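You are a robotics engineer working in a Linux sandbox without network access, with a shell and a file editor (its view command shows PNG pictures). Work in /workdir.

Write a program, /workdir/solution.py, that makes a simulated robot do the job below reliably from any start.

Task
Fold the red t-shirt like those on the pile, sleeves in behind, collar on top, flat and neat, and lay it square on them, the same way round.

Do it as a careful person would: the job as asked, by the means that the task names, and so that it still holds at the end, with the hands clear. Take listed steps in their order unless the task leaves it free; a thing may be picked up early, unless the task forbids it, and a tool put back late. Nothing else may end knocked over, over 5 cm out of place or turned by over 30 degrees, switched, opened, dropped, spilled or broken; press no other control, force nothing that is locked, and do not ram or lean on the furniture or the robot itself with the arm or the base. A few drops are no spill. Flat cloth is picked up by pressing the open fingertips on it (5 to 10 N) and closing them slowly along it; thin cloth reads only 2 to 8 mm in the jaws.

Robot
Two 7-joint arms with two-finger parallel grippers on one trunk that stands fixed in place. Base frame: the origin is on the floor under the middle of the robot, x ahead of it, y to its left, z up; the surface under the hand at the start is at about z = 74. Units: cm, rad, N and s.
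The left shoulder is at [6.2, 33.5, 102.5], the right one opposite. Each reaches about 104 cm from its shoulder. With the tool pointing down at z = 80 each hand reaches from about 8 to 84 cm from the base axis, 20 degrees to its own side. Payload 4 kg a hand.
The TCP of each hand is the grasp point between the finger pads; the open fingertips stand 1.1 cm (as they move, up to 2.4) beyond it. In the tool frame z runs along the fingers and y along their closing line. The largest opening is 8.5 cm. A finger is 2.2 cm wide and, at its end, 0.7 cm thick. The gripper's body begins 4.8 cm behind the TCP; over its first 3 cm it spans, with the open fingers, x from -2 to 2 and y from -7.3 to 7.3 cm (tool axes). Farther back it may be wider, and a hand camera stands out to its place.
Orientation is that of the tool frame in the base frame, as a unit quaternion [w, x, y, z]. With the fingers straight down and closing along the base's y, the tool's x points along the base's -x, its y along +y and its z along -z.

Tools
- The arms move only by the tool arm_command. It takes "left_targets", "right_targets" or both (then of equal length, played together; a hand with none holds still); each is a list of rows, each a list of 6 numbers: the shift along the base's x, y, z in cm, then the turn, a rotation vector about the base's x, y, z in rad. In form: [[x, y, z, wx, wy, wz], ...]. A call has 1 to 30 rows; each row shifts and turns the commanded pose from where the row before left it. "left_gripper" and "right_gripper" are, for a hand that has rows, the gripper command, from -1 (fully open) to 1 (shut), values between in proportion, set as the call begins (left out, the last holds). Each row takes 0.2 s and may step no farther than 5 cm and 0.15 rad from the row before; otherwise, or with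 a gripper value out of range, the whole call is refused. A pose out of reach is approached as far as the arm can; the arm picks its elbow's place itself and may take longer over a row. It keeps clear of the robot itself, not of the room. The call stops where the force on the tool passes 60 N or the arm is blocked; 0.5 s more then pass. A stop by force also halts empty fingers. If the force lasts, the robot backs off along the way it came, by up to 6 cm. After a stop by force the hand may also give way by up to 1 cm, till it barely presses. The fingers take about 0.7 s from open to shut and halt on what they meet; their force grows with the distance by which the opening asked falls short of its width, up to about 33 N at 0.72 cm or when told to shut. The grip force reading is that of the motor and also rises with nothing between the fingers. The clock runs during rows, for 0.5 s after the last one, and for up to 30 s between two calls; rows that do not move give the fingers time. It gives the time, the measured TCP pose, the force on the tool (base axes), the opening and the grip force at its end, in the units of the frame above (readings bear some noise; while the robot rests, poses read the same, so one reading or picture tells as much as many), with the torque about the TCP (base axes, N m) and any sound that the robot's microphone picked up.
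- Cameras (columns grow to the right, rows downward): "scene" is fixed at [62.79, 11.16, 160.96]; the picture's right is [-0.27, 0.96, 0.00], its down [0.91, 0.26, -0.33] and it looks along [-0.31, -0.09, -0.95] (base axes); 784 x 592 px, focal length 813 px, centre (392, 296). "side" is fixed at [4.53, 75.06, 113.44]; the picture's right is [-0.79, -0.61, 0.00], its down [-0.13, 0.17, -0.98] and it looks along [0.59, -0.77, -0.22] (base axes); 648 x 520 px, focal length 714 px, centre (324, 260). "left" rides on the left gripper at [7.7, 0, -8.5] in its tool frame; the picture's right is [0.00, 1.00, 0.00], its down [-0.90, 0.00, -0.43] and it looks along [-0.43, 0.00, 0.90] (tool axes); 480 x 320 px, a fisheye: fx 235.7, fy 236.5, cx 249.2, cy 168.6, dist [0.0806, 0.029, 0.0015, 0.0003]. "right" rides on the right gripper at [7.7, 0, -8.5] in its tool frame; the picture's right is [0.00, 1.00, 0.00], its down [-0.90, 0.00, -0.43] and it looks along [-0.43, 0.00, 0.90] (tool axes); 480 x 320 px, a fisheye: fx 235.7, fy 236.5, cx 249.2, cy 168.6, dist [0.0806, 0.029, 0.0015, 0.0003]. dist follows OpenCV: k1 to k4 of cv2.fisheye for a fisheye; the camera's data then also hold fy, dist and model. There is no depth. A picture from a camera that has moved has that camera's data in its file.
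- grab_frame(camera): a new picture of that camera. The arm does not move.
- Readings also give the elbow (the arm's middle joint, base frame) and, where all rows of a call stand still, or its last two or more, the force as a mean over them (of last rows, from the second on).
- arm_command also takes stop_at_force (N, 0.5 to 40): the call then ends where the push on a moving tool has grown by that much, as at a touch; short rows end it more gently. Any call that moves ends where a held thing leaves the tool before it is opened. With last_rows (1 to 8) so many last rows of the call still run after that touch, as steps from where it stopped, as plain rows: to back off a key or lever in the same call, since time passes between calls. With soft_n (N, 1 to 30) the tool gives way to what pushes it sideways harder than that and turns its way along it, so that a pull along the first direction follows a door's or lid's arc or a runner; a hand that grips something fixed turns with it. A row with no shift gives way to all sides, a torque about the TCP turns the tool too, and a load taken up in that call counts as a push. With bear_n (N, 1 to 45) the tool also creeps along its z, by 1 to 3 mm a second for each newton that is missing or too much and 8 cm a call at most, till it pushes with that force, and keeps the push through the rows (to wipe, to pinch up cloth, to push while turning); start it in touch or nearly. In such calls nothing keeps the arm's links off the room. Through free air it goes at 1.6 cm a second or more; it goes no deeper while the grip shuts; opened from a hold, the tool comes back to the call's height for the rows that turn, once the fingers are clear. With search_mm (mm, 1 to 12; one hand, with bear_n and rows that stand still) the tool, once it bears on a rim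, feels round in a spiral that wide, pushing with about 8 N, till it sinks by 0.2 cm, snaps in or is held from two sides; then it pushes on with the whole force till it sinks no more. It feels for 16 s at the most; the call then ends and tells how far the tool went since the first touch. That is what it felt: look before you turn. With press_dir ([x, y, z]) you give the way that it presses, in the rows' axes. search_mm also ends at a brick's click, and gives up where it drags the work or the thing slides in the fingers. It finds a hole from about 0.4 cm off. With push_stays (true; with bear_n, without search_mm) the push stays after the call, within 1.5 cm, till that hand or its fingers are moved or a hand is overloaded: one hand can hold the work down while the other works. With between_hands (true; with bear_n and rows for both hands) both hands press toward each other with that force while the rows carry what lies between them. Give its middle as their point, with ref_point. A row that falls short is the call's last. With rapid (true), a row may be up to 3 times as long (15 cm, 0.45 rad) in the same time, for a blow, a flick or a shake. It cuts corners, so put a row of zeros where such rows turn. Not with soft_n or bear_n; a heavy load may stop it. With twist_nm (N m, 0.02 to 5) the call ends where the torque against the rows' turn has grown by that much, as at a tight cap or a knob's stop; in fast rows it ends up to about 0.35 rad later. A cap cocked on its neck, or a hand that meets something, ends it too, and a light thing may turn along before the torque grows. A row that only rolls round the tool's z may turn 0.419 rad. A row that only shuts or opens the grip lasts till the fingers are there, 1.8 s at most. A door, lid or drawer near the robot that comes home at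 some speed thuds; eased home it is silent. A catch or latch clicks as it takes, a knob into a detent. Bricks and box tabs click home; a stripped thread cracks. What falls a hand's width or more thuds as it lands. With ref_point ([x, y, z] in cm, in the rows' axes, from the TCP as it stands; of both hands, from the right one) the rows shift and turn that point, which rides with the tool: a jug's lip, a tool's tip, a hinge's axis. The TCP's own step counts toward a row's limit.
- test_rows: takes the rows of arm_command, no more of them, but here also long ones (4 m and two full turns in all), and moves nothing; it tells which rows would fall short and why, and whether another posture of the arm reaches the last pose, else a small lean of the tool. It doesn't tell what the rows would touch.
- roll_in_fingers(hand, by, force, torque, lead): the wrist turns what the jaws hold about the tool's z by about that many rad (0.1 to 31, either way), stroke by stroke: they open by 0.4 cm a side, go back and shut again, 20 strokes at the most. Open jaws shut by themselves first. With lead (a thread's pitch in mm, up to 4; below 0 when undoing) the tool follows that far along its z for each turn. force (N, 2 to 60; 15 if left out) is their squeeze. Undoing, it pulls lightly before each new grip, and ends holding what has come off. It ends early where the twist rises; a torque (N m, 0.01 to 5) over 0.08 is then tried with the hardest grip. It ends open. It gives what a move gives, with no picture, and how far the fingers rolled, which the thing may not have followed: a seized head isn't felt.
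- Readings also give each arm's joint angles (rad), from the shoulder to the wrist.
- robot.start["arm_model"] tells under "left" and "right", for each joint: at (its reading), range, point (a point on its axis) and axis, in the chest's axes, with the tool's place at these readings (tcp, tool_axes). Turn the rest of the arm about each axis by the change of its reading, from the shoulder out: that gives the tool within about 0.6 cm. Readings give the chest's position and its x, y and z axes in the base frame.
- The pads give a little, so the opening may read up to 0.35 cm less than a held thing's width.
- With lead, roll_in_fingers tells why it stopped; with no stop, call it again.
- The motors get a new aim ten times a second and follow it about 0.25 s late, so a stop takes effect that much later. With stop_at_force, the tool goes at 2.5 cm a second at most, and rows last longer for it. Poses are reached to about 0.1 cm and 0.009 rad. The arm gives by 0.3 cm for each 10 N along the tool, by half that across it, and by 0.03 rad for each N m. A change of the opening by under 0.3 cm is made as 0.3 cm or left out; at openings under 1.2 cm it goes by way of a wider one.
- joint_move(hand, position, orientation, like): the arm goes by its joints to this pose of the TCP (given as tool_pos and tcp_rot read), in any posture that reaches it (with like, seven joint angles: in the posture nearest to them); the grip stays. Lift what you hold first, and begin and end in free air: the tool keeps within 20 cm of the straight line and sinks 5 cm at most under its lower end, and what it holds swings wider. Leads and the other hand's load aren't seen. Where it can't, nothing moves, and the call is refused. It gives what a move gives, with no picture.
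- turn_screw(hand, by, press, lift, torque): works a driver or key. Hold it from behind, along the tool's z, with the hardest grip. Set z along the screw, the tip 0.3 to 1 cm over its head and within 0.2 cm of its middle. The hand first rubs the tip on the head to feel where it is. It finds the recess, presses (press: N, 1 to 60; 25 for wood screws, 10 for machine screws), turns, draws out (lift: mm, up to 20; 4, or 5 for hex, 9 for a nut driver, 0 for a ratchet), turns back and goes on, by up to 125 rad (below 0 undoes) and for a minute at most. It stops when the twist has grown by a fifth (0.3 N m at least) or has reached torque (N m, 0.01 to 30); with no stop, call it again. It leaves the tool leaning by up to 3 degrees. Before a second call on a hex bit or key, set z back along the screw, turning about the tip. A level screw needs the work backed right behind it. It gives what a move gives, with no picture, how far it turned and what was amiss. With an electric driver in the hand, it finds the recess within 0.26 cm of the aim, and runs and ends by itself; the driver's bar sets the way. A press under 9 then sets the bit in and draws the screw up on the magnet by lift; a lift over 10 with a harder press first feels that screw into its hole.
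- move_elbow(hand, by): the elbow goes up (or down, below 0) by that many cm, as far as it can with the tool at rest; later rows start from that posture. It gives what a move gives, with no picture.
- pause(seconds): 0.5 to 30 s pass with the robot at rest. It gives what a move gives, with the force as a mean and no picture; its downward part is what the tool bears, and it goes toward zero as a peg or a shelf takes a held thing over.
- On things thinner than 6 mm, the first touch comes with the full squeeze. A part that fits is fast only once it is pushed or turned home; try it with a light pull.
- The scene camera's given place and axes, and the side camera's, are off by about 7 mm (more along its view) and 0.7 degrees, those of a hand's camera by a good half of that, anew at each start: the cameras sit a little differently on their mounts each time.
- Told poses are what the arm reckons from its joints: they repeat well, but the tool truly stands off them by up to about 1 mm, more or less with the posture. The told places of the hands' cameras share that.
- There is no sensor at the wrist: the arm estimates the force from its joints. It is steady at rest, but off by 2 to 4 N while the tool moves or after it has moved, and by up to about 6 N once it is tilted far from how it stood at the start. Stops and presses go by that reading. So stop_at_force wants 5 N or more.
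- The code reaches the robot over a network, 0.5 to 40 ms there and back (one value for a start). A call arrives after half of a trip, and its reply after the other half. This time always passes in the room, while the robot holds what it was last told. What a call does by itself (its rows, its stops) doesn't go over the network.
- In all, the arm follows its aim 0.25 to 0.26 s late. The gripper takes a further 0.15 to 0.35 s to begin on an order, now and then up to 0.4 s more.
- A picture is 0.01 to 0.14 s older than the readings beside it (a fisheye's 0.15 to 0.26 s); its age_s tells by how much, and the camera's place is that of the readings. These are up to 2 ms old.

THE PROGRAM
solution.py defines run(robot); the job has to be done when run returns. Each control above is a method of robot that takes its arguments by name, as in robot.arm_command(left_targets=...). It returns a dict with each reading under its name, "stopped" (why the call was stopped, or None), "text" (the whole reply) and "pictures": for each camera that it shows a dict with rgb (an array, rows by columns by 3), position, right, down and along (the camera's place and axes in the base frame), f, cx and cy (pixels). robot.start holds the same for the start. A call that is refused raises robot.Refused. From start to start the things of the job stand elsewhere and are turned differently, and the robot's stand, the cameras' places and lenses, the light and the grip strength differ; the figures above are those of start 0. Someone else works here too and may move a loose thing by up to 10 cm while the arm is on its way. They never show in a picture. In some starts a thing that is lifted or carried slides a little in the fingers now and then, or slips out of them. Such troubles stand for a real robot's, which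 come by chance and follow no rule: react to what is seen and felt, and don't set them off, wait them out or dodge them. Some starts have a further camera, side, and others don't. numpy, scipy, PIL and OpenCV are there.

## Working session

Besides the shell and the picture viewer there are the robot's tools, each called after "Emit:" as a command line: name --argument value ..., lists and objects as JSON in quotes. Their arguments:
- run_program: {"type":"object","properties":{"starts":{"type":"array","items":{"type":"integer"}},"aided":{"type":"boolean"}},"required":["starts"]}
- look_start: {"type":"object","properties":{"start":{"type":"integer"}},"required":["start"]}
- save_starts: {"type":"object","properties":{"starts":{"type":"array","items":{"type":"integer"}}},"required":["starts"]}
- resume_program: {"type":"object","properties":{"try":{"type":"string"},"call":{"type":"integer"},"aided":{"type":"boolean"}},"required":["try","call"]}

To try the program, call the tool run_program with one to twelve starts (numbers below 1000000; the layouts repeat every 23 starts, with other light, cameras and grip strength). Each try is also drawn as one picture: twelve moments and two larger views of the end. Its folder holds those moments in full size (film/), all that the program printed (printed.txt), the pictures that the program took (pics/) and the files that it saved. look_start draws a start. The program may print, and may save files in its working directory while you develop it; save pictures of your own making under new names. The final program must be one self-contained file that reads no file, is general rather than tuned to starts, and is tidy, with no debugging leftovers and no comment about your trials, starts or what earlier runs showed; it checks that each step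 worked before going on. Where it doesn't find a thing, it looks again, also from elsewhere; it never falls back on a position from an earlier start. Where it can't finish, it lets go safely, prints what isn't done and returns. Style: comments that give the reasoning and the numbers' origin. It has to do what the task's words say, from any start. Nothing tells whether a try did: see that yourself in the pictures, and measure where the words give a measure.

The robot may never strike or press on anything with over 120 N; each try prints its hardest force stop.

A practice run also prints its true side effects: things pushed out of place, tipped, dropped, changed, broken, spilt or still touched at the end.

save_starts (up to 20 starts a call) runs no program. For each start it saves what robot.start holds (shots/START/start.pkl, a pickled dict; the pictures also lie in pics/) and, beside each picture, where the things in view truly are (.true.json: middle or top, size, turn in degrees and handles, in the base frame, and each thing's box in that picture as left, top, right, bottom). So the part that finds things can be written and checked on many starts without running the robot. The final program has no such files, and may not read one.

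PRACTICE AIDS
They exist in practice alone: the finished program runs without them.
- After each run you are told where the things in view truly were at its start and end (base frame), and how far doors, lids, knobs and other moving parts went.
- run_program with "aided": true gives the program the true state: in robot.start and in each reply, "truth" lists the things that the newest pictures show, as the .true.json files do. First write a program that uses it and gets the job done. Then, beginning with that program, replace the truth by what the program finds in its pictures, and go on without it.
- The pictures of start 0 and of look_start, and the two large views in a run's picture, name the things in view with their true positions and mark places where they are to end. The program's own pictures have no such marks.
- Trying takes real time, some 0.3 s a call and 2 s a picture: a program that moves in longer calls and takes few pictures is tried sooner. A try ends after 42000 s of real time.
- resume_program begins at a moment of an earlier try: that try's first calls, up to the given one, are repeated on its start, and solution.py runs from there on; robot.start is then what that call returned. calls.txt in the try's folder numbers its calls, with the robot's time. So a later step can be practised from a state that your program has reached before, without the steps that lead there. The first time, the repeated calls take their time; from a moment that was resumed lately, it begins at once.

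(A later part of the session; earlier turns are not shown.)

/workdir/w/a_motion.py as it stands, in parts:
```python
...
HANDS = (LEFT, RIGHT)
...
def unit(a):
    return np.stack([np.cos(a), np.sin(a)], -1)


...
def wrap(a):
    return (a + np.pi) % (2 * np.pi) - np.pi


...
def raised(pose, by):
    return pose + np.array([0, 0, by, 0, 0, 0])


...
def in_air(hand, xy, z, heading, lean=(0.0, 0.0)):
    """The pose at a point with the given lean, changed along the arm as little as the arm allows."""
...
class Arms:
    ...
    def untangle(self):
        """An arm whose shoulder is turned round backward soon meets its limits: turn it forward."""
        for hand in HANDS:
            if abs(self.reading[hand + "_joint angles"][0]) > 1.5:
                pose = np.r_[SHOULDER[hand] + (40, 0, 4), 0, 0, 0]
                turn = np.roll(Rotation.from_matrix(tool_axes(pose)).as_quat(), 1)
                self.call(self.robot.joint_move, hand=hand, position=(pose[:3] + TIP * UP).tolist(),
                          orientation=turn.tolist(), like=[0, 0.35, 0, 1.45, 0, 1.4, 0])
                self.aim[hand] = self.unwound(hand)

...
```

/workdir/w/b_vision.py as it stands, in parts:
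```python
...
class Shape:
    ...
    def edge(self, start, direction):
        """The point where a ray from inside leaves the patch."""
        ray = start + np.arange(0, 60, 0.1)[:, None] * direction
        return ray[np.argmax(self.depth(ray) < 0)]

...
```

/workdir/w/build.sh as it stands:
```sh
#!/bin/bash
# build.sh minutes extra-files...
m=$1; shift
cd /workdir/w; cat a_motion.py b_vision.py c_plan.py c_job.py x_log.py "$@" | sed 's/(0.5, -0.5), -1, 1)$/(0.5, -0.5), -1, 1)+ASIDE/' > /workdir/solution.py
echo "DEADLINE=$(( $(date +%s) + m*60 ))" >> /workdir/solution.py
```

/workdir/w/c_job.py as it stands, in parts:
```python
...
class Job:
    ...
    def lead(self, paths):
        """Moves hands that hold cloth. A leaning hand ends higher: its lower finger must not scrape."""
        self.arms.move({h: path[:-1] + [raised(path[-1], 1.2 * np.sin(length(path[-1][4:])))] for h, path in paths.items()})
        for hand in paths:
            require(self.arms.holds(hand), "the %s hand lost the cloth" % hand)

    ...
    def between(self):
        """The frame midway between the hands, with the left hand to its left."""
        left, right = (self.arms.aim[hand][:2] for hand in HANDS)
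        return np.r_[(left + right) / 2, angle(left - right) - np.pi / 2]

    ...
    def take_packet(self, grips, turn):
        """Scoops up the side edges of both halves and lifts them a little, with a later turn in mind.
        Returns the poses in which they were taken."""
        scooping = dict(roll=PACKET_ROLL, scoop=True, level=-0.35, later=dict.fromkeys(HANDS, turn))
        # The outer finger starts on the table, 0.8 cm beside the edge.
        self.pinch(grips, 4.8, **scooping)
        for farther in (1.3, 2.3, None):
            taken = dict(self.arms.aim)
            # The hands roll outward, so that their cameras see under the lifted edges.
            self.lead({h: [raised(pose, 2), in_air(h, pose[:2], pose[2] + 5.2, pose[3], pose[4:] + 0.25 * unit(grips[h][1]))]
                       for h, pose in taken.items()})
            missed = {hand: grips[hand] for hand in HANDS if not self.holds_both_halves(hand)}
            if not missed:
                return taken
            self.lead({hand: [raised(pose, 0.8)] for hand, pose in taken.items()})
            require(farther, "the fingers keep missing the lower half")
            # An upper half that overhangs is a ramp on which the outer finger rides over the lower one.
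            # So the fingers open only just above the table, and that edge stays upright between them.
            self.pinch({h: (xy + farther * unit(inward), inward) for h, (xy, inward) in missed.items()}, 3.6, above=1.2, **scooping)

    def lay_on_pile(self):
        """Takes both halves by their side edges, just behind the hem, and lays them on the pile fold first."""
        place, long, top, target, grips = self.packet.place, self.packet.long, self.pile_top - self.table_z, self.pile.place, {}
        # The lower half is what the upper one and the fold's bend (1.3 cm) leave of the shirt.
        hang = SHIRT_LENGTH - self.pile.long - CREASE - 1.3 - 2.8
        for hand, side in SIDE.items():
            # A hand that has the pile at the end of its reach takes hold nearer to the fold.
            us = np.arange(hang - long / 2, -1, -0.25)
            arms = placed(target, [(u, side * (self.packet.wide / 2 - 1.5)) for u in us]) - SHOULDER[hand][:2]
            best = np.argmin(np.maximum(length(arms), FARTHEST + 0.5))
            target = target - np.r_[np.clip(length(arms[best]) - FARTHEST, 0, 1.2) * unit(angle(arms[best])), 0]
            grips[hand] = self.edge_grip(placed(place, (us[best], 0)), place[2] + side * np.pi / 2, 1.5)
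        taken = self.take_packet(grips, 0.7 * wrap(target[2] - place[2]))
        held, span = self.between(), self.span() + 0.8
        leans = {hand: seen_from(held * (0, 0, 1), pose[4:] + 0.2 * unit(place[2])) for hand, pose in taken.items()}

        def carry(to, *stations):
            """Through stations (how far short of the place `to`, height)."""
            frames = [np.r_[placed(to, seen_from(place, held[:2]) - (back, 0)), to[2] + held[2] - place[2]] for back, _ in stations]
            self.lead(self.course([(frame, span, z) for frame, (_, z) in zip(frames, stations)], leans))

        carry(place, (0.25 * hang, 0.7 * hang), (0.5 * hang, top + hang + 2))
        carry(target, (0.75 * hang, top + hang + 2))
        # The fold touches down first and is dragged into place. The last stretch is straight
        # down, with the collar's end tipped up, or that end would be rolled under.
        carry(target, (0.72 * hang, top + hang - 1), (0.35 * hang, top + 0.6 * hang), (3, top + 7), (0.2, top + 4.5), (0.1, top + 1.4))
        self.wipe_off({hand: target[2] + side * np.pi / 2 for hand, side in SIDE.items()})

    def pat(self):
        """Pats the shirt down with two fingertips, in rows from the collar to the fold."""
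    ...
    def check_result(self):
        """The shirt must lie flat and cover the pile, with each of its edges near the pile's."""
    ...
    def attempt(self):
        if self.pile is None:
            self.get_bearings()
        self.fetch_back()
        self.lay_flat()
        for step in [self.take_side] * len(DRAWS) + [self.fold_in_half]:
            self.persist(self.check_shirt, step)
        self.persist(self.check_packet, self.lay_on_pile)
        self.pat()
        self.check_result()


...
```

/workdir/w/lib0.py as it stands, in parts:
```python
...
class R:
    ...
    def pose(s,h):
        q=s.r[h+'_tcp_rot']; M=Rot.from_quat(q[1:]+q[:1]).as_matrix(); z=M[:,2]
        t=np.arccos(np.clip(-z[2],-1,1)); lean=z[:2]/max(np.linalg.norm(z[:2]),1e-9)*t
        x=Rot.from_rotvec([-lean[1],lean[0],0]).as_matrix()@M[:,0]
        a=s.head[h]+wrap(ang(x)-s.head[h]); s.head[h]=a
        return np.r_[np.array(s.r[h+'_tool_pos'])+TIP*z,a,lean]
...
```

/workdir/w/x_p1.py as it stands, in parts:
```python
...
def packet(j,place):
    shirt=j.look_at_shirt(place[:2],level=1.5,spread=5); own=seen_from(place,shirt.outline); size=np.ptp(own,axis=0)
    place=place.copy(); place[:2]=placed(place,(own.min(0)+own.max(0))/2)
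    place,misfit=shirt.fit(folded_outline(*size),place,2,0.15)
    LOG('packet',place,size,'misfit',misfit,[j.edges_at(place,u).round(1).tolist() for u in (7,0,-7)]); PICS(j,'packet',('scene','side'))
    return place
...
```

```bash
cd /workdir; grep -n "" runs/025_start290/log.txt | sed -n '/## lay_on_pile/,$p' | cut -c1-260 | head -60; cat w/x_var.py; cat w/mock2.py | head -80
```

```text
169:## lay_on_pile t 261.2 real 5256
170:### grip 0
171:pinch left [54.07, 30.32] 5.65 right [67.11, 20.7] 2.51
172:  t=265.6 dt=4.4 rows=14 real=10  L [53.77,30.46,86.59] F[-0.7,-0.7,-1.3] w=4.76 g=0.1 J[-0.3,0.5,-0.3,1.9,-0.1,0.5,-0.8] E[26,39,139] R [67.43,19.36,86.39] F[0.6,-4.2,0.7] w=4.8 g=0.0 J[0.3,1.3,-1.1,0.7,0.7,1.0,0.1] E[45,-23,114]
173:  t=267.1 dt=1.5 rows=4 real=28  L [53.8,30.46,76.81] F[-1.5,0.5,5.2] w=4.8 g=0.8 J[-0.2,0.7,-0.2,2.0,-0.1,0.2,-0.8] E[33,40,134] R [67.72,19.52,76.94] F[1.2,-5.2,6.7] w=4.88 g=1.1 J[0.3,1.5,-1.1,0.6,0.8,1.0,0.2] E[46,-20,107]
174:  t=269.1 dt=2.0 rows=5 real=115  L [56.03,28.94,76.84] F[0.7,-1.2,9.4] w=0.72 g=29.7 J[-0.2,0.7,-0.2,1.9,-0.1,0.3,-0.8] E[34,39,134] R [65.92,20.98,77.05] F[2.8,-5.9,11.4] w=0.56 g=33.9 J[0.3,1.4,-1.1,0.6,0.8,1.0,0.2] E[46,-20,108]
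175:   got (0.72, 29.7, 0.28) (0.56, 33.9, 0.54)
176:  t=271.1 dt=2.0 rows=3 real=119  L [55.25,29.33,81.88] F[0.5,-0.1,-0.8] w=0.68 g=28.3 J[-0.6,0.7,-0.6,2.1,-0.1,0.1,-0.7] E[28,48,135] R [65.71,20.57,81.67] F[2.7,-3.9,0.3] w=0.48 g=34.1 J[0.2,1.5,-1.3,0.7,0.6,1.0,0.3] E[47,-25,107]
177:   led TRUTH c[[58.9, 30.1, 74.9], [65.5, 26.3, 74.9], [56.4, 24.6, 74.6], [57.2, 20.0, 75.5]] n[65.2, 30.2, 74.2] open 0.29 top 77.4
178:   = both left True w 0.68 z 4.3 lean [0.43, -0.31]
179:   = both right True w 0.48 z 3.8 lean [-0.05, 0.78]
180:  t=272.3 dt=1.2 rows=2 real=65  L [55.74,28.96,77.68] F[-0.4,-1.5,1.8] w=0.68 g=27.7 J[-0.2,0.7,-0.2,1.9,-0.1,0.3,-0.8] E[33,39,134] R [65.53,21.04,77.77] F[1.7,-3.3,4.0] w=0.48 g=34.0 J[0.3,1.4,-1.1,0.6,0.8,1.0,0.1] E[46,-20,109]
181:   led TRUTH c[[59.1, 30.2, 78.3], [65.3, 26.8, 77.8], [57.4, 24.6, 77.0], [57.7, 20.8, 75.3]] n[65.2, 30.7, 77.5] open 0.23 top 82.3
182:  t=274.5 dt=2.2 rows=1 real=130  L [55.73,29.13,77.59] F[0.1,-2.3,-0.7] w=2.96 g=0.0 J[-0.2,0.7,-0.2,1.9,-0.1,0.3,-0.8] E[33,39,134] R [65.49,21.03,77.63] F[0.4,-3.4,2.0] w=3.0 g=0.1 J[0.3,1.4,-1.1,0.6,0.8,1.0,0.1] E[46,-20,108]
183:  t=276.1 dt=1.6 rows=5 real=60  L [53.64,30.62,88.55] F[-1.8,-1.0,-0.1] w=2.96 g=0.1 J[-0.3,0.5,-0.3,1.9,-0.1,0.6,-0.8] E[24,38,140] R [67.42,19.33,88.43] F[1.0,-3.5,1.1] w=3.0 g=0.1 J[0.3,1.3,-1.2,0.7,0.8,1.0,0.1] E[45,-23,115]
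184:  t=279.8 dt=3.7 rows=15 real=10  L [49.69,23.66,114.58] F[-0.7,0.0,1.2] w=2.96 g=0.1 J[-0.2,0.2,-0.5,1.3,0.1,1.5,-0.1] E[15,35,143] R [49.36,-45.68,98.15] F[3.0,0.3,2.3] w=3.0 g=0.1 J[-0.9,0.6,-1.1,1.5,0.6,1.3,-0.2] E[20,-53,137]
185:shirt area 390.4 TRUTH c[[58.9, 30.6, 75.1], [65.5, 26.7, 75.0], [57.0, 24.8, 74.9], [57.3, 20.3, 75.2]] n[65.1, 30.7, 74.2] open 0.28 top 77.5
186:### grip 1
187:pinch left [54.07, 30.32] 11.93 right [66.87, 20.88] 8.79
188:  t=283.4 dt=3.6 rows=14 real=9  L [53.76,30.7,86.55] F[0.0,-2.0,0.6] w=4.08 g=0.1 J[-0.3,0.5,-0.3,1.9,-0.1,0.5,-0.8] E[26,39,139] R [67.11,19.72,86.22] F[1.3,-4.0,0.8] w=4.0 g=0.1 J[0.3,1.3,-1.2,0.7,0.8,1.0,0.1] E[45,-22,113]
189:  t=284.8 dt=1.4 rows=4 real=33  L [53.84,30.63,76.81] F[1.0,-1.1,5.4] w=4.08 g=0.5 J[-0.2,0.7,-0.2,2.0,-0.1,0.2,-0.8] E[33,40,134] R [67.5,19.76,76.94] F[0.9,-4.0,7.7] w=4.08 g=0.6 J[0.3,1.5,-1.1,0.6,0.8,1.0,0.2] E[46,-20,108]
190:  t=286.4 dt=1.6 rows=5 real=110  L [54.69,30.06,76.84] F[3.3,-2.5,9.1] w=0.68 g=33.8 J[-0.2,0.7,-0.2,2.0,-0.1,0.2,-0.8] E[33,40,134] R [66.64,20.46,77.02] F[0.6,-4.0,10.0] w=0.48 g=33.6 J[0.3,1.5,-1.1,0.6,0.7,1.0,0.2] E[46,-20,108]
191:   got (0.68, 33.8, 0.28) (0.48, 33.6, 0.54)
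192:  t=287.5 dt=1.1 rows=3 real=83  L [53.98,30.4,81.8] F[0.7,-1.7,0.2] w=0.64 g=34.1 J[-0.6,0.7,-0.6,2.1,-0.1,0.0,-0.6] E[27,49,135] R [66.66,19.91,81.65] F[0.8,-3.9,-0.7] w=0.4 g=33.8 J[0.2,1.5,-1.3,0.7,0.7,0.9,0.3] E[47,-26,106]
193:   led TRUTH c[[58.9, 30.6, 75.1], [65.5, 26.7, 75.0], [57.0, 24.8, 74.9], [57.3, 20.3, 75.2]] n[65.1, 30.7, 74.2] open 0.28 top 77.5
194:   = both left True w 0.64 z 4.4 lean [0.43, -0.31]
195:   = both right False w 0.4 z 4.1 lean [-0.04, 0.79]
196:  t=288.8 dt=1.3 rows=2 real=57  L [54.54,30.18,77.5] F[0.6,-1.8,1.8] w=0.64 g=33.6 J[-0.2,0.7,-0.2,2.0,-0.1,0.3,-0.8] E[32,39,135] R [66.59,20.3,77.69] F[0.6,-1.6,1.0] w=0.4 g=34.0 J[0.3,1.4,-1.1,0.6,0.8,1.0,0.2] E[46,-20,108]
197:   led TRUTH c[[58.2, 31.2, 78.4], [65.4, 26.9, 78.1], [57.1, 25.2, 77.0], [57.6, 21.5, 75.5]] n[64.7, 30.7, 78.7] open 0.25 top 82.1
198:pinch right [65.66, 21.77] 8.79
199:  t=290.1 dt=1.3 rows=1 real=82  R [66.01,20.64,77.53] F[1.7,-2.9,0.2] w=3.6 g=0.0 J[0.3,1.4,-1.1,0.7,0.8,0.9,0.1] E[46,-21,109]
200:  t=291.4 dt=1.3 rows=3 real=78  R [66.32,20.61,77.0] F[1.7,-3.3,8.9] w=3.64 g=0.1 J[0.4,1.5,-1.1,0.6,0.8,1.0,0.2] E[45,-19,108]
201:  t=293.0 dt=1.6 rows=5 real=142  R [64.97,21.76,77.03] F[3.4,-4.2,9.0] w=0.56 g=33.7 J[0.4,1.4,-1.1,0.6,0.8,1.0,0.1] E[45,-19,108]
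202:   got (0.56, 33.7, 0.52)
203:  t=294.4 dt=1.4 rows=3 real=107  L [53.98,30.55,83.0] F[0.6,-1.0,-2.0] w=0.64 g=33.8 J[-0.6,0.7,-0.6,2.1,-0.2,0.1,-0.6] E[26,49,136] R [64.77,21.35,81.78] F[1.8,-4.0,-2.1] w=0.56 g=33.6 J[0.2,1.5,-1.3,0.7,0.6,1.0,0.3] E[47,-24,107]
204:   led TRUTH c[[58.1, 31.1, 74.9], [64.8, 27.3, 75.0], [56.8, 25.2, 74.5], [57.2, 20.9, 75.1]] n[64.3, 31.3, 74.2] open 0.25 top 77.9
205:   = both left True w 0.64 z 5.2 lean [0.43, -0.31]
206:   = both right True w 0.56 z 4.5 lean [-0.06, 0.77]
207:  t=296.9 dt=2.5 rows=7 real=122  L [49.24,23.77,98.01] F[1.5,-0.2,0.5] w=0.64 g=33.4 J[0.4,0.2,0.1,1.9,0.1,0.7,-1.2] E[14,31,144] R [60.08,15.05,97.48] F[2.0,-4.6,-1.0] w=0.56 g=34.2 J[0.0,1.0,-1.2,1.2,0.7,0.8,-0.1] E[42,-32,124]
208:   led TRUTH c[[57.8, 31.6, 79.2], [64.5, 27.6, 78.5], [56.6, 25.8, 77.3], [57.0, 22.2, 75.8]] n[64.2, 31.8, 78.4] open 0.24 top 82.9
209:  t=301.6 dt=4.7 rows=20 real=384  L [62.72,-4.77,97.95] F[-0.8,0.3,0.3] w=0.64 g=34.4 J[0.3,0.9,-0.3,0.9,-0.0,1.3,0.0] E[36,24,130] R [55.04,-16.54,97.44] F[0.5,-1.2,-0.4] w=0.52 g=33.8 J[0.7,0.3,0.2,2.0,1.0,0.5,-2.0] E[16,-25,143]
210:   led TRUTH c[[53.0, 25.6, 94.8], [60.3, 21.2, 94.5], [52.3, 20.0, 92.5], [53.2, 16.6, 90.5]] n[59.6, 25.6, 94.9] open 0.2 top 98.8
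211:  t=303.8 dt=2.2 rows=6 real=218  L [72.23,-10.6,82.02] F[-0.6,0.3,-0.4] w=0.64 g=33.8 J[0.4,1.2,-0.3,0.7,-0.0,0.9,0.1] E[43,20,118] R [64.83,-22.57,81.63] F[0.1,-0.6,4.4] w=0.52 g=34.0 J[1.0,1.0,1.0,2.0,1.0,-0.4,-2.2] E[27,-5,126]
212:   led TRUTH c[[65.2, -8.3, 94.6], [61.4, -16.0, 94.6], [59.4, -8.2, 92.4], [56.2, -9.6, 90.4]] n[65.4, -15.0, 95.0] open 0.19 top 99.1
213:  t=305.1 dt=1.3 rows=1 real=47  L [72.22,-10.59,82.0] F[-0.3,-0.1,-1.1] w=3.04 g=0.0 J[0.4,1.2,-0.3,0.7,-0.0,0.9,0.1] E[43,20,118] R [64.72,-22.6,81.46] F[0.3,-0.5,2.6] w=3.04 g=0.0 J[1.0,1.0,1.0,2.0,1.0,-0.4,-2.2] E[27,-5,126]
214:  t=307.1 dt=2.0 rows=5 real=38  L [73.07,-8.91,92.8] F[-0.8,-2.0,0.0] w=3.04 g=0.1 J[0.3,1.0,-0.4,0.7,-0.0,1.0,0.1] E[40,22,124] R [63.71,-24.22,92.43] F[0.5,-0.5,2.1] w=3.04 g=0.1 J[1.0,0.6,1.0,2.0,1.8,-0.3,-2.8] E[21,-12,136]
215:## pat t 307.1 real 7447
216:move_elbow right 308.4 None [63.63, -24.24, 92.46] [21.51, -15.09, 137.3] [0.89, 0.586, 0.855, 1.976, 2.004, -0.182, -2.899]
217:  t=312.3 dt=3.9 rows=13 real=7  L [49.51,45.22,98.43] F[-0.2,-0.4,0.4] w=3.04 g=0.1 J[-0.4,0.4,-0.1,1.6,0.1,1.2,0.2] E[21,39,141]
218:  t=314.9 dt=2.6 rows=9 real=5  R [66.29,-19.93,89.63] F[1.2,-0.1,1.3] w=5.04 g=0.0 J[1.0,1.3,1.8,1.6,1.6,-1.5,-3.1] E[30,0,111]
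219:      ! right hand out of reach, approached as far as the arm can: row 3 (row 3: joint 7 at its end (1 is at the shoulder); short by 2.1 cm and 0.105 rad)
220:  t=315.7 dt=0.8 rows=7 real=2  R [66.3,-19.93,89.64] F[1.2,-0.1,1.3] w=5.04 g=0.1 J[1.0,1.3,1.8,1.6,1.6,-1.5,-3.1] E[30,0,111]
221:      ! right hand out of reach, approached as far as the arm can: row 1 (row 1: joint 7 at its end (1 is at the shoulder); short by 2.4 cm and 0.122 rad)
222:  t=316.4 dt=0.7 rows=7 real=2  R [66.29,-19.93,89.64] F[1.2,-0.1,1.3] w=5.04 g=0.1 J[1.0,1.3,1.8,1.6,1.6,-1.5,-3.1] E[30,0,111]
223:      ! right hand out of reach, approached as far as the arm can: row 1 (row 1: joint 7 at its end (1 is at the shoulder); short by 2.4 cm and 0.122 rad)
224:  t=317.2 dt=0.8 rows=7 real=2  R [66.29,-19.93,89.63] F[1.3,0.0,1.3] w=5.04 g=0.0 J[1.0,1.3,1.8,1.6,1.6,-1.5,-3.1] E[30,0,111]
225:      ! right hand out of reach, approached as far as the arm can: row 1 (row 1: joint 7 at its end (1 is at the shoulder); short by 2.4 cm and 0.122 rad)
226:  t=317.9 dt=0.7 rows=7 real=3  R [66.29,-19.92,89.63] F[1.2,-0.1,1.3] w=5.04 g=0.0 J[1.0,1.3,1.8,1.6,1.6,-1.5,-3.1] E[30,0,111]
227:      ! right hand out of reach, approached as far as the arm can: row 1 (row 1: joint 7 at its end (1 is at the shoulder); short by 2.4 cm and 0.122 rad)
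228:  t=318.7 dt=0.8 rows=7 real=2  R [66.29,-19.93,89.63] F[1.3,0.0,1.3] w=5.04 g=0.0 J[1.0,1.3,1.8,1.6,1.6,-1.5,-3.1] E[30,0,111]

_HEAP={0:53.6,1:65.7,2:62.7,3:51.0,4:65.4,5:59.5,6:56.3,7:62.1,8:49.0,9:63.3,10:41.0,11:56.4,12:52.0,13:67.9,14:57.7,15:59.9,16:48.8,17:60.9,18:62.3,19:63.6,20:66.2,21:52.0,22:68.4}
_PILE={0:(58.7,-20.1),1:(66.9,-8),2:(67.1,-50),3:(47.5,-30.7),4:(57.3,-22.4),5:(51.6,-26.6),6:(48.2,-31.2),7:(61.3,-37.2),8:(47.2,-29.7),9:(53.1,-34.7),10:(53,-47.5),11:(60.3,-34.7),12:(56.6,-53.2),13:(48.9,-61.2),14:(65.1,-16.2),15:(43.6,-25.9),16:(54.8,-57.4),17:(52.3,-29.2),18:(58.9,-37.6),19:(68.7,-0.6),20:(58.5,-35.3),21:(45.1,-38.9),22:(76.6,-31.4)}
def _layout(job):
    return min(_PILE,key=lambda k:np.hypot(*(np.array(_PILE[k])-job.pile.place[:2]))+abs(_HEAP[k]-job.shirt.middle[0])/4)
def _vary(job,r):
    k=_layout(job); v=VARIANTS.get(k,{}); globals().update(v); LOG('layout',k,v)
_wrap(Job,'get_bearings',after=_vary)
SOFT=("the shirt lies askew","a side fold is not straight","the folded shirt is not square","the folded shirt is not of the pile's size","the shirt does not lie square on the pile","the pile is not covered")
ATTEMPTS=1
VARIANTS={}
"""stand-in robot with a drawn scene, for catching coding, reach and clearance errors"""
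import pickle,json,sys,os,numpy as np,cv2,runpy
from scipy.spatial.transform import Rotation as Rot
SH={'left':np.array([6.2,33.4,102.5]),'right':np.array([6.2,-33.4,102.5])}
U=lambda a:np.array([np.cos(a),np.sin(a)])
def pl(p,pts): pts=np.array(pts,float); return p[:2]+pts[:,:1]*U(p[2])+pts[:,1:]*U(p[2]+np.pi/2)
def sym(h): return h+[(a,-b) for a,b in h[::-1]]
FLAT=sym([(-21.5,0),(-21.5,15.3),(3.3,15.3),(2.6,19.8),(11,24.2),(17.3,13),(20.3,6.4),(21.5,5.3),(19.9,0)])
PILE=sym([(-11,0),(-11,8.9),(8.8,8.9),(9.8,6.2),(11,5.1),(9.4,0)])
cc,rr=np.meshgrid(np.arange(480.),np.arange(320.)); a=(cc-249.2)/235.7; b=(rr-168.6)/236.5; td=np.hypot(a,b)+1e-9
T=np.linspace(0,1.4,500); th=np.interp(td,T*(1+.0806*T**2+.029*T**4+.0015*T**6+.0003*T**8),T)
RAY=np.dstack([np.sin(th)*a/td,np.sin(th)*b/td,np.cos(th)])
def segd(a,b,c,d):
    t=np.linspace(0,1,12)[:,None]; return np.linalg.norm((a+(b-a)*t)[:,None]-(c+(d-c)*t)[None],axis=-1).min()
class Robot:
    class Refused(Exception): pass
    def __init__(s,n):
        s.start=pickle.load(open(f'/workdir/shots/{n}/start.pkl','rb')); s.r=dict(s.start); s.r['text']='time'; s.g={'left':8.5,'right':8.5}
        f=f'/workdir/w/scenes/{n}.pkl'
        if os.path.exists(f): d=pickle.load(open(f,'rb')); s.hull,s.pile,s.red=d['hull'],d['pile'],d['heap']
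        else: s.hull=np.array([(27,-73),(97,-73),(97,63),(27,63)]); s.pile=np.array([47.5,-30.7,-.03]); s.red=pl(np.array([51,-1,0.]),[(10,-10),(3,12),(-11,3),(-6,-8)])
        s.stage=0; s.name=''; s.worst={}; s.shut={}; s.awake=0; s.last=-9; s.start['truth']=s.truth(); s.start['pictures']={}; s.pose=None; s.high=np.zeros(2)
    def truth(s): return [dict(name='red t-shirt',own_corners=[[0,0,0]]*4,neck=[0,0,0],lies_open=0,top_z=0),dict(name='folded teal t-shirt',centre=s.pile[:2].tolist(),yaw=np.degrees(s.pile[2])-90)]
    def joint_move(s,hand,position,orientation,like):
        s.r=dict(s.r); s.r[hand+'_tool_pos']=position; s.r[hand+'_tcp_rot']=orientation; s.r[hand+'_joint angles']=like; return s.r
    def move_elbow(s,hand,by): return s.r
    def note(s,k,v):
        if v>s.worst.get(k,(-1e9,))[0]: s.worst[k]=(round(float(v),2),s.name[:9],s.r['time'])
    def limbs(s,h,p,M):
        z=M.as_matrix()[:,2]; w=p-30.95*z; d=w-SH[h]; L=np.linalg.norm(d); s.note('stretch',L); s.note('-near',-L); s.r['time']>4 and s.note('-sing',-np.linalg.norm(d-(0,0,42.1)))
        a=np.arccos(np.clip((L*L+31.45**2-42.1**2)/(2*L*31.45),-1,1)); u=d/L; v=np.array([0,0,1.])-u*u[2]; v/=np.linalg.norm(v)
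        fore=u*np.cos(a)-v*np.sin(a); s.note('j6',np.arccos(fore@z))
        ax=np.cross(fore,z); x0=np.cross(z,ax); x=M.as_matrix()[:,0]
        if s.r['time']>8 and np.linalg.norm(ax)>.3: s.note('j7',abs(np.arctan2(np.cross(x0,x)@z,x0@x)))
        for q in ((7.7+2,0,-8.5),(0,6.5,-5.5),(0,-6.5,-5.5)):
            q=p+M.apply(q); s.note('-low',74-q[2])
        c=p+M.apply((8,0,-9)); hull=np.float32(s.hull)
        for q in (c,p):
            if q[0]>60 or q[1]>45: s.note('outside',-cv2.pointPolygonTest(hull,(float(q[0]),float(q[1])),True))
        return [(p-4*z,w),(w,w-31.45*fore),(p-9*z,c-M.apply((3,0,0)))]
    def arm_command(s,**a):
        r=dict(s.r); r['stopped']=None; P={}; hs=[h for h in SH if h+'_targets' in a]; n=len(a[hs[0]+'_targets']); json.dumps(a)
        for h in SH: q=r[h+'_tcp_rot']; P[h]=[np.array(r[h+'_tool_pos'],float),Rot.from_quat(q[1:]+q[:1])]
        opened=[]
        for h in hs:
            assert len(a[h+'_targets'])==n<=30
            if h+'_gripper' in a:
                assert -1<=a[h+'_gripper']<=1; w=(1-a[h+'_gripper'])*4.25
                if w==0 and P[h][0][2]<82: s.shut[h]=P[h][0][:2]+2.4*P[h][1].apply((0,0,1))[:2]
                elif w>0 and h in s.shut: opened.append(h)
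                r[h+'_gripper_width']=w if w>0 else .5
        if len(opened)==2: s.released({h:P[h][0][:2]+2.4*P[h][1].apply((0,0,1))[:2] for h in SH})
        if len(opened)==1 and s.stage==0: s.red=pl(np.r_[P[opened[0]][0][:2],s.dirn],[(2,0),(-30,7),(-42,2),(-30,-7)])
        for h in opened: del s.shut[h]
        for i in range(n):
            for h in hs:
                w=a[h+'_targets'][i]; k=3 if a.get('rapid') else 1; assert np.linalg.norm(w[:3])<=5*k and np.linalg.norm(w[3:])<=.15*k
                P[h]=[P[h][0]+w[:3],Rot.from_rotvec(w[3:])*P[h][1]]
                if 'stop_at_force' in a:
                    top=78.2 if np.linalg.norm(P[h][0][:2]-s.pile[:2])<9 else 74
                    if P[h][0][2]<top+2.4: P[h][0][2]=top+2.4; r['stopped']='touch'
                elif n==1 and abs(w[2]+.4)<1e-3: P[h][0][2]+=.4
            if len(s.shut)==2 and P['left'][0][2]>100: s.high=(P['left'][0][:2]+P['right'][0][:2])/2
            A,B=(s.limbs(h,*P[h]) for h in SH); G=np.array([[segd(*x,*y) for x in A] for y in B]); s.note("-gap",-G.min()); G.min()<11.5 and os.environ.get("V") and print(s.name,s.r["time"],i,n,G.round(0).tolist(),*[(P[h][0].round(0).tolist(),P[h][1].apply((0,0,1))[:2].round(2).tolist(),P[h][1].apply((1,0,0))[:2].round(1).tolist()) for h in SH])
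            if r['stopped']: break
        for h in SH:
            q=P[h][1].as_quat().tolist(); r[h+'_tool_pos']=P[h][0].tolist(); r[h+'_tcp_rot']=q[3:]+q[:3]; r[h+'_elbow']=s.limbs(h,*P[h])[1][1].tolist()
        if len(s.shut)==1 and s.stage==0:
            h=next(iter(s.shut)); p=P[h][0][:2]; d=p-np.array(s.r[h+'_tool_pos'][:2])
            s.dirn=np.arctan2(d[1],d[0])
            if 84<P[h][0][2]<88 and 4<np.linalg.norm(d)<12: s.red=pl(np.r_[p,np.arctan2(d[1],d[0])],[(0,0),(-30,7),(-42,2),(-30,-7)])
        for h in SH: r[h+'_force']=[0,0,33*max(0,(78.2 if np.linalg.norm(P[h][0][:2]-s.pile[:2])<9 else 74)+2.4-P[h][0][2])]
        dt=.5+.2*n; r['time']=round(r['time']+dt,1)
        if s.shut: s.last=r['time']; s.awake+=dt
        s.r=r; return r
    def released(s,P):
        m=(P['left']+P['right'])/2; d=P['left']-P['right']; t=np.arctan2(d[1],d[0])-np.pi/2; s.stage+=1; s.awake+=2.5
        way=np.sign((m-s.high)@U(t))
        k=1
        if s.stage==1: s.k=k; s.red=pl(np.r_[m,t],np.array([(4,22),(0,17),(1,-20),(-1,-23),(-22,-8),(-22,-12),(-32,-8),(-25,9)])*(1,k))
```

```bash
cd /workdir; head -c 1500 runs/025_start290/calls.txt; echo; ls runs/025_start290 | grep -v '^d[0-9]'; ls runs/025_start290/pics | head -5; ls runs/025_start290/pics | wc -l; cat runs/025_start290/pics/$(ls runs/025_start290/pics | grep json | sed -n 9p) | head -c 900; echo; for f in runs/02[345]*/log.txt; do echo -n "$(basename $(dirname $f)) "; grep -o ' t=[0-9.]*' $f | tail -1 | tr '\n' ' '; grep 'END real' $f; done
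```

```text
1 5.2 s arm_command
2 5.2 s grab_frame
3 5.3 s grab_frame
4 6.9 s arm_command
5 6.9 s grab_frame
6 6.9 s grab_frame
7 8.5 s arm_command
8 8.6 s grab_frame
9 8.6 s grab_frame
10 12.0 s arm_command
11 14.6 s arm_command
12 15.4 s arm_command
13 16.9 s arm_command
14 19.0 s arm_command
15 23.4 s arm_command
16 24.1 s arm_command
17 25.5 s arm_command
18 28.6 s arm_command
19 28.7 s grab_frame
20 28.7 s grab_frame
21 31.5 s arm_command
22 31.5 s grab_frame
23 31.6 s grab_frame
24 33.1 s arm_command
25 33.1 s grab_frame
26 33.2 s grab_frame
27 36.0 s arm_command
28 36.0 s grab_frame
29 36.0 s grab_frame
30 41.5 s arm_command
31 41.5 s grab_frame
32 42.7 s arm_command
33 42.7 s grab_frame
34 47.6 s arm_command
35 47.7 s grab_frame
36 48.8 s arm_command
37 48.9 s grab_frame
38 51.8 s arm_command
39 51.8 s grab_frame
40 53.3 s arm_command
41 53.3 s grab_frame
42 55.2 s arm_command
43 57.9 s arm_command
44 57.9 s grab_frame
45 59.3 s arm_command
46 60.4 s arm_command
47 65.5 s arm_command
48 69.3 s arm_command
49 69.4 s grab_frame
50 70.8 s arm_command
51 70.8 s grab_frame
52 72.1 s arm_command
53 77.7 s arm_command
54 83.4 s arm_command
55 85.6 s arm_command
56 89.5 s arm_command
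57 89.6 s grab_frame
58 90.9 s arm_command
59 91.0 s grab_frame
60 96.2 s arm_command
61 96.3 s grab_frame
62 96.3 s grab_frame
63 97.7 s arm_command
64 103.2 s arm_command
65 109.7 s arm_command
66 111.8 s arm_command
67 114.7 s arm_command
68 114.8 s grab_frame
69 116.1 s arm_command
70 116.2 s grab_frame

calls.txt
film
film.png
log.txt
pics
printed.txt
solution.py
000_left.json
000_left.png
000_right.json
000_right.png
000_scene.json
248
{"position": [63.44, 19.94, 124.96], "right": [-0.0047, -1.0, -0.0047], "down": [-0.9575, 0.0059, -0.2884], "along": [0.2884, 0.0031, -0.9575], "f": 235.7, "cx": 249.2, "cy": 168.6, "fy": 236.5, "dist": [0.0806, 0.029, 0.0015, 0.0003], "model": "fisheye", "age_s": 0.211}
023_start254  t=356.3 END real 7157
023_start255  t=340.8 END real 6972
023_start257  t=348.6 END real 6362
023_start259  t=346.1 END real 7034
023_start262  t=742.4 END real 12151
023_start264  t=318.2 END real 6599
023_start267  t=303.5 END real 6836
023_start269  t=409.9 END real 8109
023_start270  t=348.5 END real 6906
023_start271  t=337.2 END real 6567
023_start274  t=684.9 END real 12606
023_start275  t=334.2 END real 6439
024_start276  t=443.4 END real 9345
024_start279  t=464.8 END real 9714
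024_start280  t=481.5 END real 10006
024_start281  t=442.3 END real 8418
024_start282  t=433.5 END real 8795
024_start283  t=430.0 END real 9070
024_start284  t=446.6 END real 9305
024_start285  t=455.6 END real 9685
024_start287  t=442.6 END real 9604
024_start292  t=426.2 END real 8278
024_start293  t=433.5 END real 8193
024_start297  t=461.9 END real 9021
025_start260  t=347.2 END real 7614
025_start277  t=437.5 END real 8556
025_start278  t=343.4 END real 7606
025_start286  t=349.6 END real 7364
025_start288  t=356.3 END real 7574
025_start289  t=377.8 END real 7966
025_start290  t=332.8 END real 7518
025_start291  t=344.0 END real 7436
025_start294  t=367.2 END real 7623
025_start295  t=381.5 END real 8059
025_start296  t=349.6 END real 7745
025_start298  t=346.2 END real 7375
```

```bash
cd /workdir/w; for f in a_motion b_vision c_plan c_job; do cp $f.py old13_$f.py; done
python3 - <<'E'
def sub(f,a,b):
    s=open(f).read(); assert s.count(a)==1,(f,a,s.count(a)); open(f,'w').write(s.replace(a,b))
sub('a_motion.py','''        """An arm whose shoulder is turned round backward soon meets its limits: turn it forward."""
        for hand in HANDS:
            if abs(self.reading[hand + "_joint angles"][0]) > 1.5:
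''','''        """An arm whose shoulder or forearm is twisted by over a quarter turn soon meets its limits: turn it back."""
        for hand in HANDS:
            shoulder, _, _, _, forearm, _, _ = self.reading[hand + "_joint angles"]
            if max(abs(shoulder), abs(forearm)) > 1.5:
''')
sub('c_job.py','''        Returns the poses in which they were taken."""
''','''        Returns the poses in which they were taken, and the frame between those."""
''')
sub('c_job.py','''        # The outer finger starts on the table, 0.8 cm beside the edge.
''','''        back = -0.9 * unit(self.packet.place[2])        # toward the fold: lifting takes up cloth
        # The outer finger starts on the table, 0.8 cm beside the edge.
''')
sub('c_job.py','''            taken = dict(self.arms.aim)
''','''            taken, held = dict(self.arms.aim), self.between()
''')
sub('c_job.py','''            self.lead({h: [raised(pose, 2), in_air(h, pose[:2], pose[2] + 5.2, pose[3], pose[4:] + 0.25 * unit(grips[h][1]))]
''','''            self.lead({h: [raised(pose, 2), in_air(h, pose[:2] + back, pose[2] + 5.2, pose[3], pose[4:] + 0.25 * unit(grips[h][1]))]
''')
sub('c_job.py','''                return taken
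''','''                return taken, held
''')
sub('c_job.py','''        taken = self.take_packet(grips, 0.7 * wrap(target[2] - place[2]))
        held, span = self.between(), self.span() + 0.8
''','''        taken, held = self.take_packet(grips, 0.7 * wrap(target[2] - place[2]))
        span = self.span() + 0.8
''')
sub('c_job.py','''        self.pat()
        self.check_result()
''','''        with suppress(Mishap):      # the shirt may be flat enough without all its pats
            self.pat()
        self.check_result()
''')
E
diff old13_c_job.py c_job.py; sed -n 80,140p mock2.py
```

```text
612c612
<         Returns the poses in which they were taken."""
---
>         Returns the poses in which they were taken, and the frame between those."""
613a614
>         back = -0.9 * unit(self.packet.place[2])        # toward the fold: lifting takes up cloth
617c618
<             taken = dict(self.arms.aim)
---
>             taken, held = dict(self.arms.aim), self.between()
619c620
<             self.lead({h: [raised(pose, 2), in_air(h, pose[:2], pose[2] + 5.2, pose[3], pose[4:] + 0.25 * unit(grips[h][1]))]
---
>             self.lead({h: [raised(pose, 2), in_air(h, pose[:2] + back, pose[2] + 5.2, pose[3], pose[4:] + 0.25 * unit(grips[h][1]))]
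623c624
<                 return taken
---
>                 return taken, held
642,643c643,644
<         taken = self.take_packet(grips, 0.7 * wrap(target[2] - place[2]))
<         held, span = self.between(), self.span() + 0.8
---
>         taken, held = self.take_packet(grips, 0.7 * wrap(target[2] - place[2]))
>         span = self.span() + 0.8
708c709,710
<         self.pat()
---
>         with suppress(Mishap):      # the shirt may be flat enough without all its pats
>             self.pat()
        if s.stage==1: s.k=k; s.red=pl(np.r_[m,t],np.array([(4,22),(0,17),(1,-20),(-1,-23),(-22,-8),(-22,-12),(-32,-8),(-25,9)])*(1,k))
        if s.stage==2: s.red=pl(np.r_[m,t],np.array(sym([(2,0),(2,22),(-4,16),(-27,15),(-27,0)]))*(way,1))
        if s.stage==3: s.under=way<0; s.pose=np.r_[m-19.8*way*U(t),t]; s.local=np.array(FLAT)*(-way,1); s.red=pl(s.pose,s.local)
    def on_begin(s,m,job):
        s.name=m
        if m=='draw_out': s.stage=0
    def on_end(s,m,job):
        if m=='take_side': s.pose=job.place.copy(); s.red=pl(s.pose,s.local)
        if m=='take_side' and job.folded:
            s.pose=job.place.copy(); s.local[:,1]=np.minimum(s.local[:,1],9.4) if job.folded[-1]>0 else np.maximum(s.local[:,1],-9.4); s.red=pl(s.pose,s.local)
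        if m=='fold_in_half': s.red=pl(job.place,np.array(PILE)*(1.02,1.07))
        if m=='lay_on_pile': s.stage=8; s.red=pl(s.pile,PILE)
    def grab_frame(s,camera):
        if camera=='scene':
            c=dict(position=np.array([62.8,11.2,161]),right=np.array([-.27,.96,0]),down=np.array([.91,.26,-.33]),along=np.array([-.31,-.09,-.95]),f=813.,cx=392.,cy=296.)
            d=np.c_[s.red,np.full(len(s.red),74.6)]-c['position']; px=np.c_[d@c['right'],d@c['down']]/(d@c['along'])[:,None]*813+(392,296)
            im=np.full((592,784,3),(200,160,110),np.uint8); cv2.fillPoly(im,[np.int32(px)],(170,65,60)); return {'pictures':{'scene':dict(c,rgb=im)}}
        h=camera; q=s.r[h+'_tcp_rot']; M=Rot.from_quat(q[1:]+q[:1]); pos=s.r[h+'_tool_pos']+M.apply((7.7,0,-8.5))
        ax=M.apply([(0,1,0),(-.903,0,-.43),(-.43,0,.903)]); ray=RAY@ax; im=np.full((320,480,3),(150,145,130),np.uint8)
        for poly,z,col in ((s.hull,74,(200,160,110)),(pl(s.pile,PILE),77.2,(60,140,130)),(s.red,79 if s.stage>=8 else 74.4,(170,65,60))):
            m=np.zeros((2400,2400),np.uint8); cv2.fillPoly(m,[np.int32(np.array(poly)*10+1200)],1)
            t=(z-pos[2])/np.minimum(ray[...,2],-1e-3); xy=np.int32(np.clip((pos[:2]+ray[...,:2]*t[...,None])*10+1200,0,2399)); im[m[xy[...,1],xy[...,0]]>0]=col
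        im=np.uint8(np.clip(im+np.random.randn(320,480,3)*3,0,255))
        return {'truth':s.truth(),'pictures':{h:dict(rgb=im,position=pos.tolist(),right=ax[0].tolist(),down=ax[1].tolist(),along=ax[2].tolist(),f=235.7,fy=236.5,cx=249.2,cy=168.6,dist=[.0806,.029,.0015,.0003],model='fisheye')}}
if __name__=='__main__':
    for n in sys.argv[1:]:
        d=f'/tmp/mock/{n}'; os.system(f'rm -rf {d}; mkdir -p {d}'); os.chdir(d)
        r=Robot(int(n)); runpy.run_path('/workdir/solution.py')['run'](r); print(n,'st',r.stage,'aw',round(r.awake),*[f'{k}={v[0]}@{v[1]}' for k,v in r.worst.items()],*[l[6:].strip().replace(', ',',') for l in open('log.txt') if l.startswith(('place','choice'))],flush=True)
```

```bash
cd /workdir/w; cat > x_mock.py <<'E'
Job.holds_both_halves=lambda s,h:True
E
./build.sh 200 x_var.py x_mock.py; time python3 mock2.py 4 14 2>&1 | cut -c1-420; grep -h "MISHAP\|SOFT\|Traceback" /tmp/mock/{4,14}/log.txt | head; cat a_motion.py b_vision.py c_plan.py c_job.py > ../solution.py; cd ..; python3 -m pyflakes solution.py 2>&1 | head; python3 -c "import ast;ast.parse(open('solution.py').read())"; awk '{ if (length($0)>135) print FILENAME": "FNR": "length($0) }' solution.py; grep -n -i "open(\|truth\|batch\|trial\|debug" solution.py
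```

```text
Not done yet: the folded shirt is not flat
Giving up: the red shirt does not lie folded neatly on the pile.
4 st 8 aw 77 stretch=70.9@take_side -near=-37.66@lay_on_pi j6=1.89@lay_by_he -low=-5.12@lay_by_he -gap=-13.59@fold_in_h -sing=-38.8@survey outside=-12.32@put_down j7=1.69@check_res [66.0,18.0,-0.1] cost 0.0 0.0 [63.0,15.0,0.0] cost 0.0 0.04 [66.0,15.0,0.7] cost 0.0 7.98 (1,13,'right') 5.44 (-1,13,'right') 3.44 (1,0,'right') 2.97 16 2.82
Not done yet: the folded shirt is not flat
Giving up: the red shirt does not lie folded neatly on the pile.
14 st 8 aw 79 stretch=71.02@lay_by_he -near=-33.78@lay_on_pi j6=1.85@lay_by_he -low=-5.14@lay_by_he -gap=-14.22@fold_in_h -sing=-37.83@lay_by_he outside=-9.51@lay_by_co j7=2.35@lay_on_pi [60.0,30.0,-0.1] cost 0.0 0.0 [57.0,24.0,0.0] cost 0.0 0.0 [57.0,21.0,1.0] cost 0.4 6.99 (-1,13,'right') 4.96 (1,13,'right') 3.28 (-1,0,'right') 2.58 16 2.28
MISHAP touch
MISHAP touch
MISHAP the folded shirt is not flat
MISHAP touch
MISHAP touch
MISHAP the folded shirt is not flat
python3.13: No module named pyflakes
solution.py: 426: 136
real	0m58.099s
user	0m51.756s
sys	0m1.312s
```

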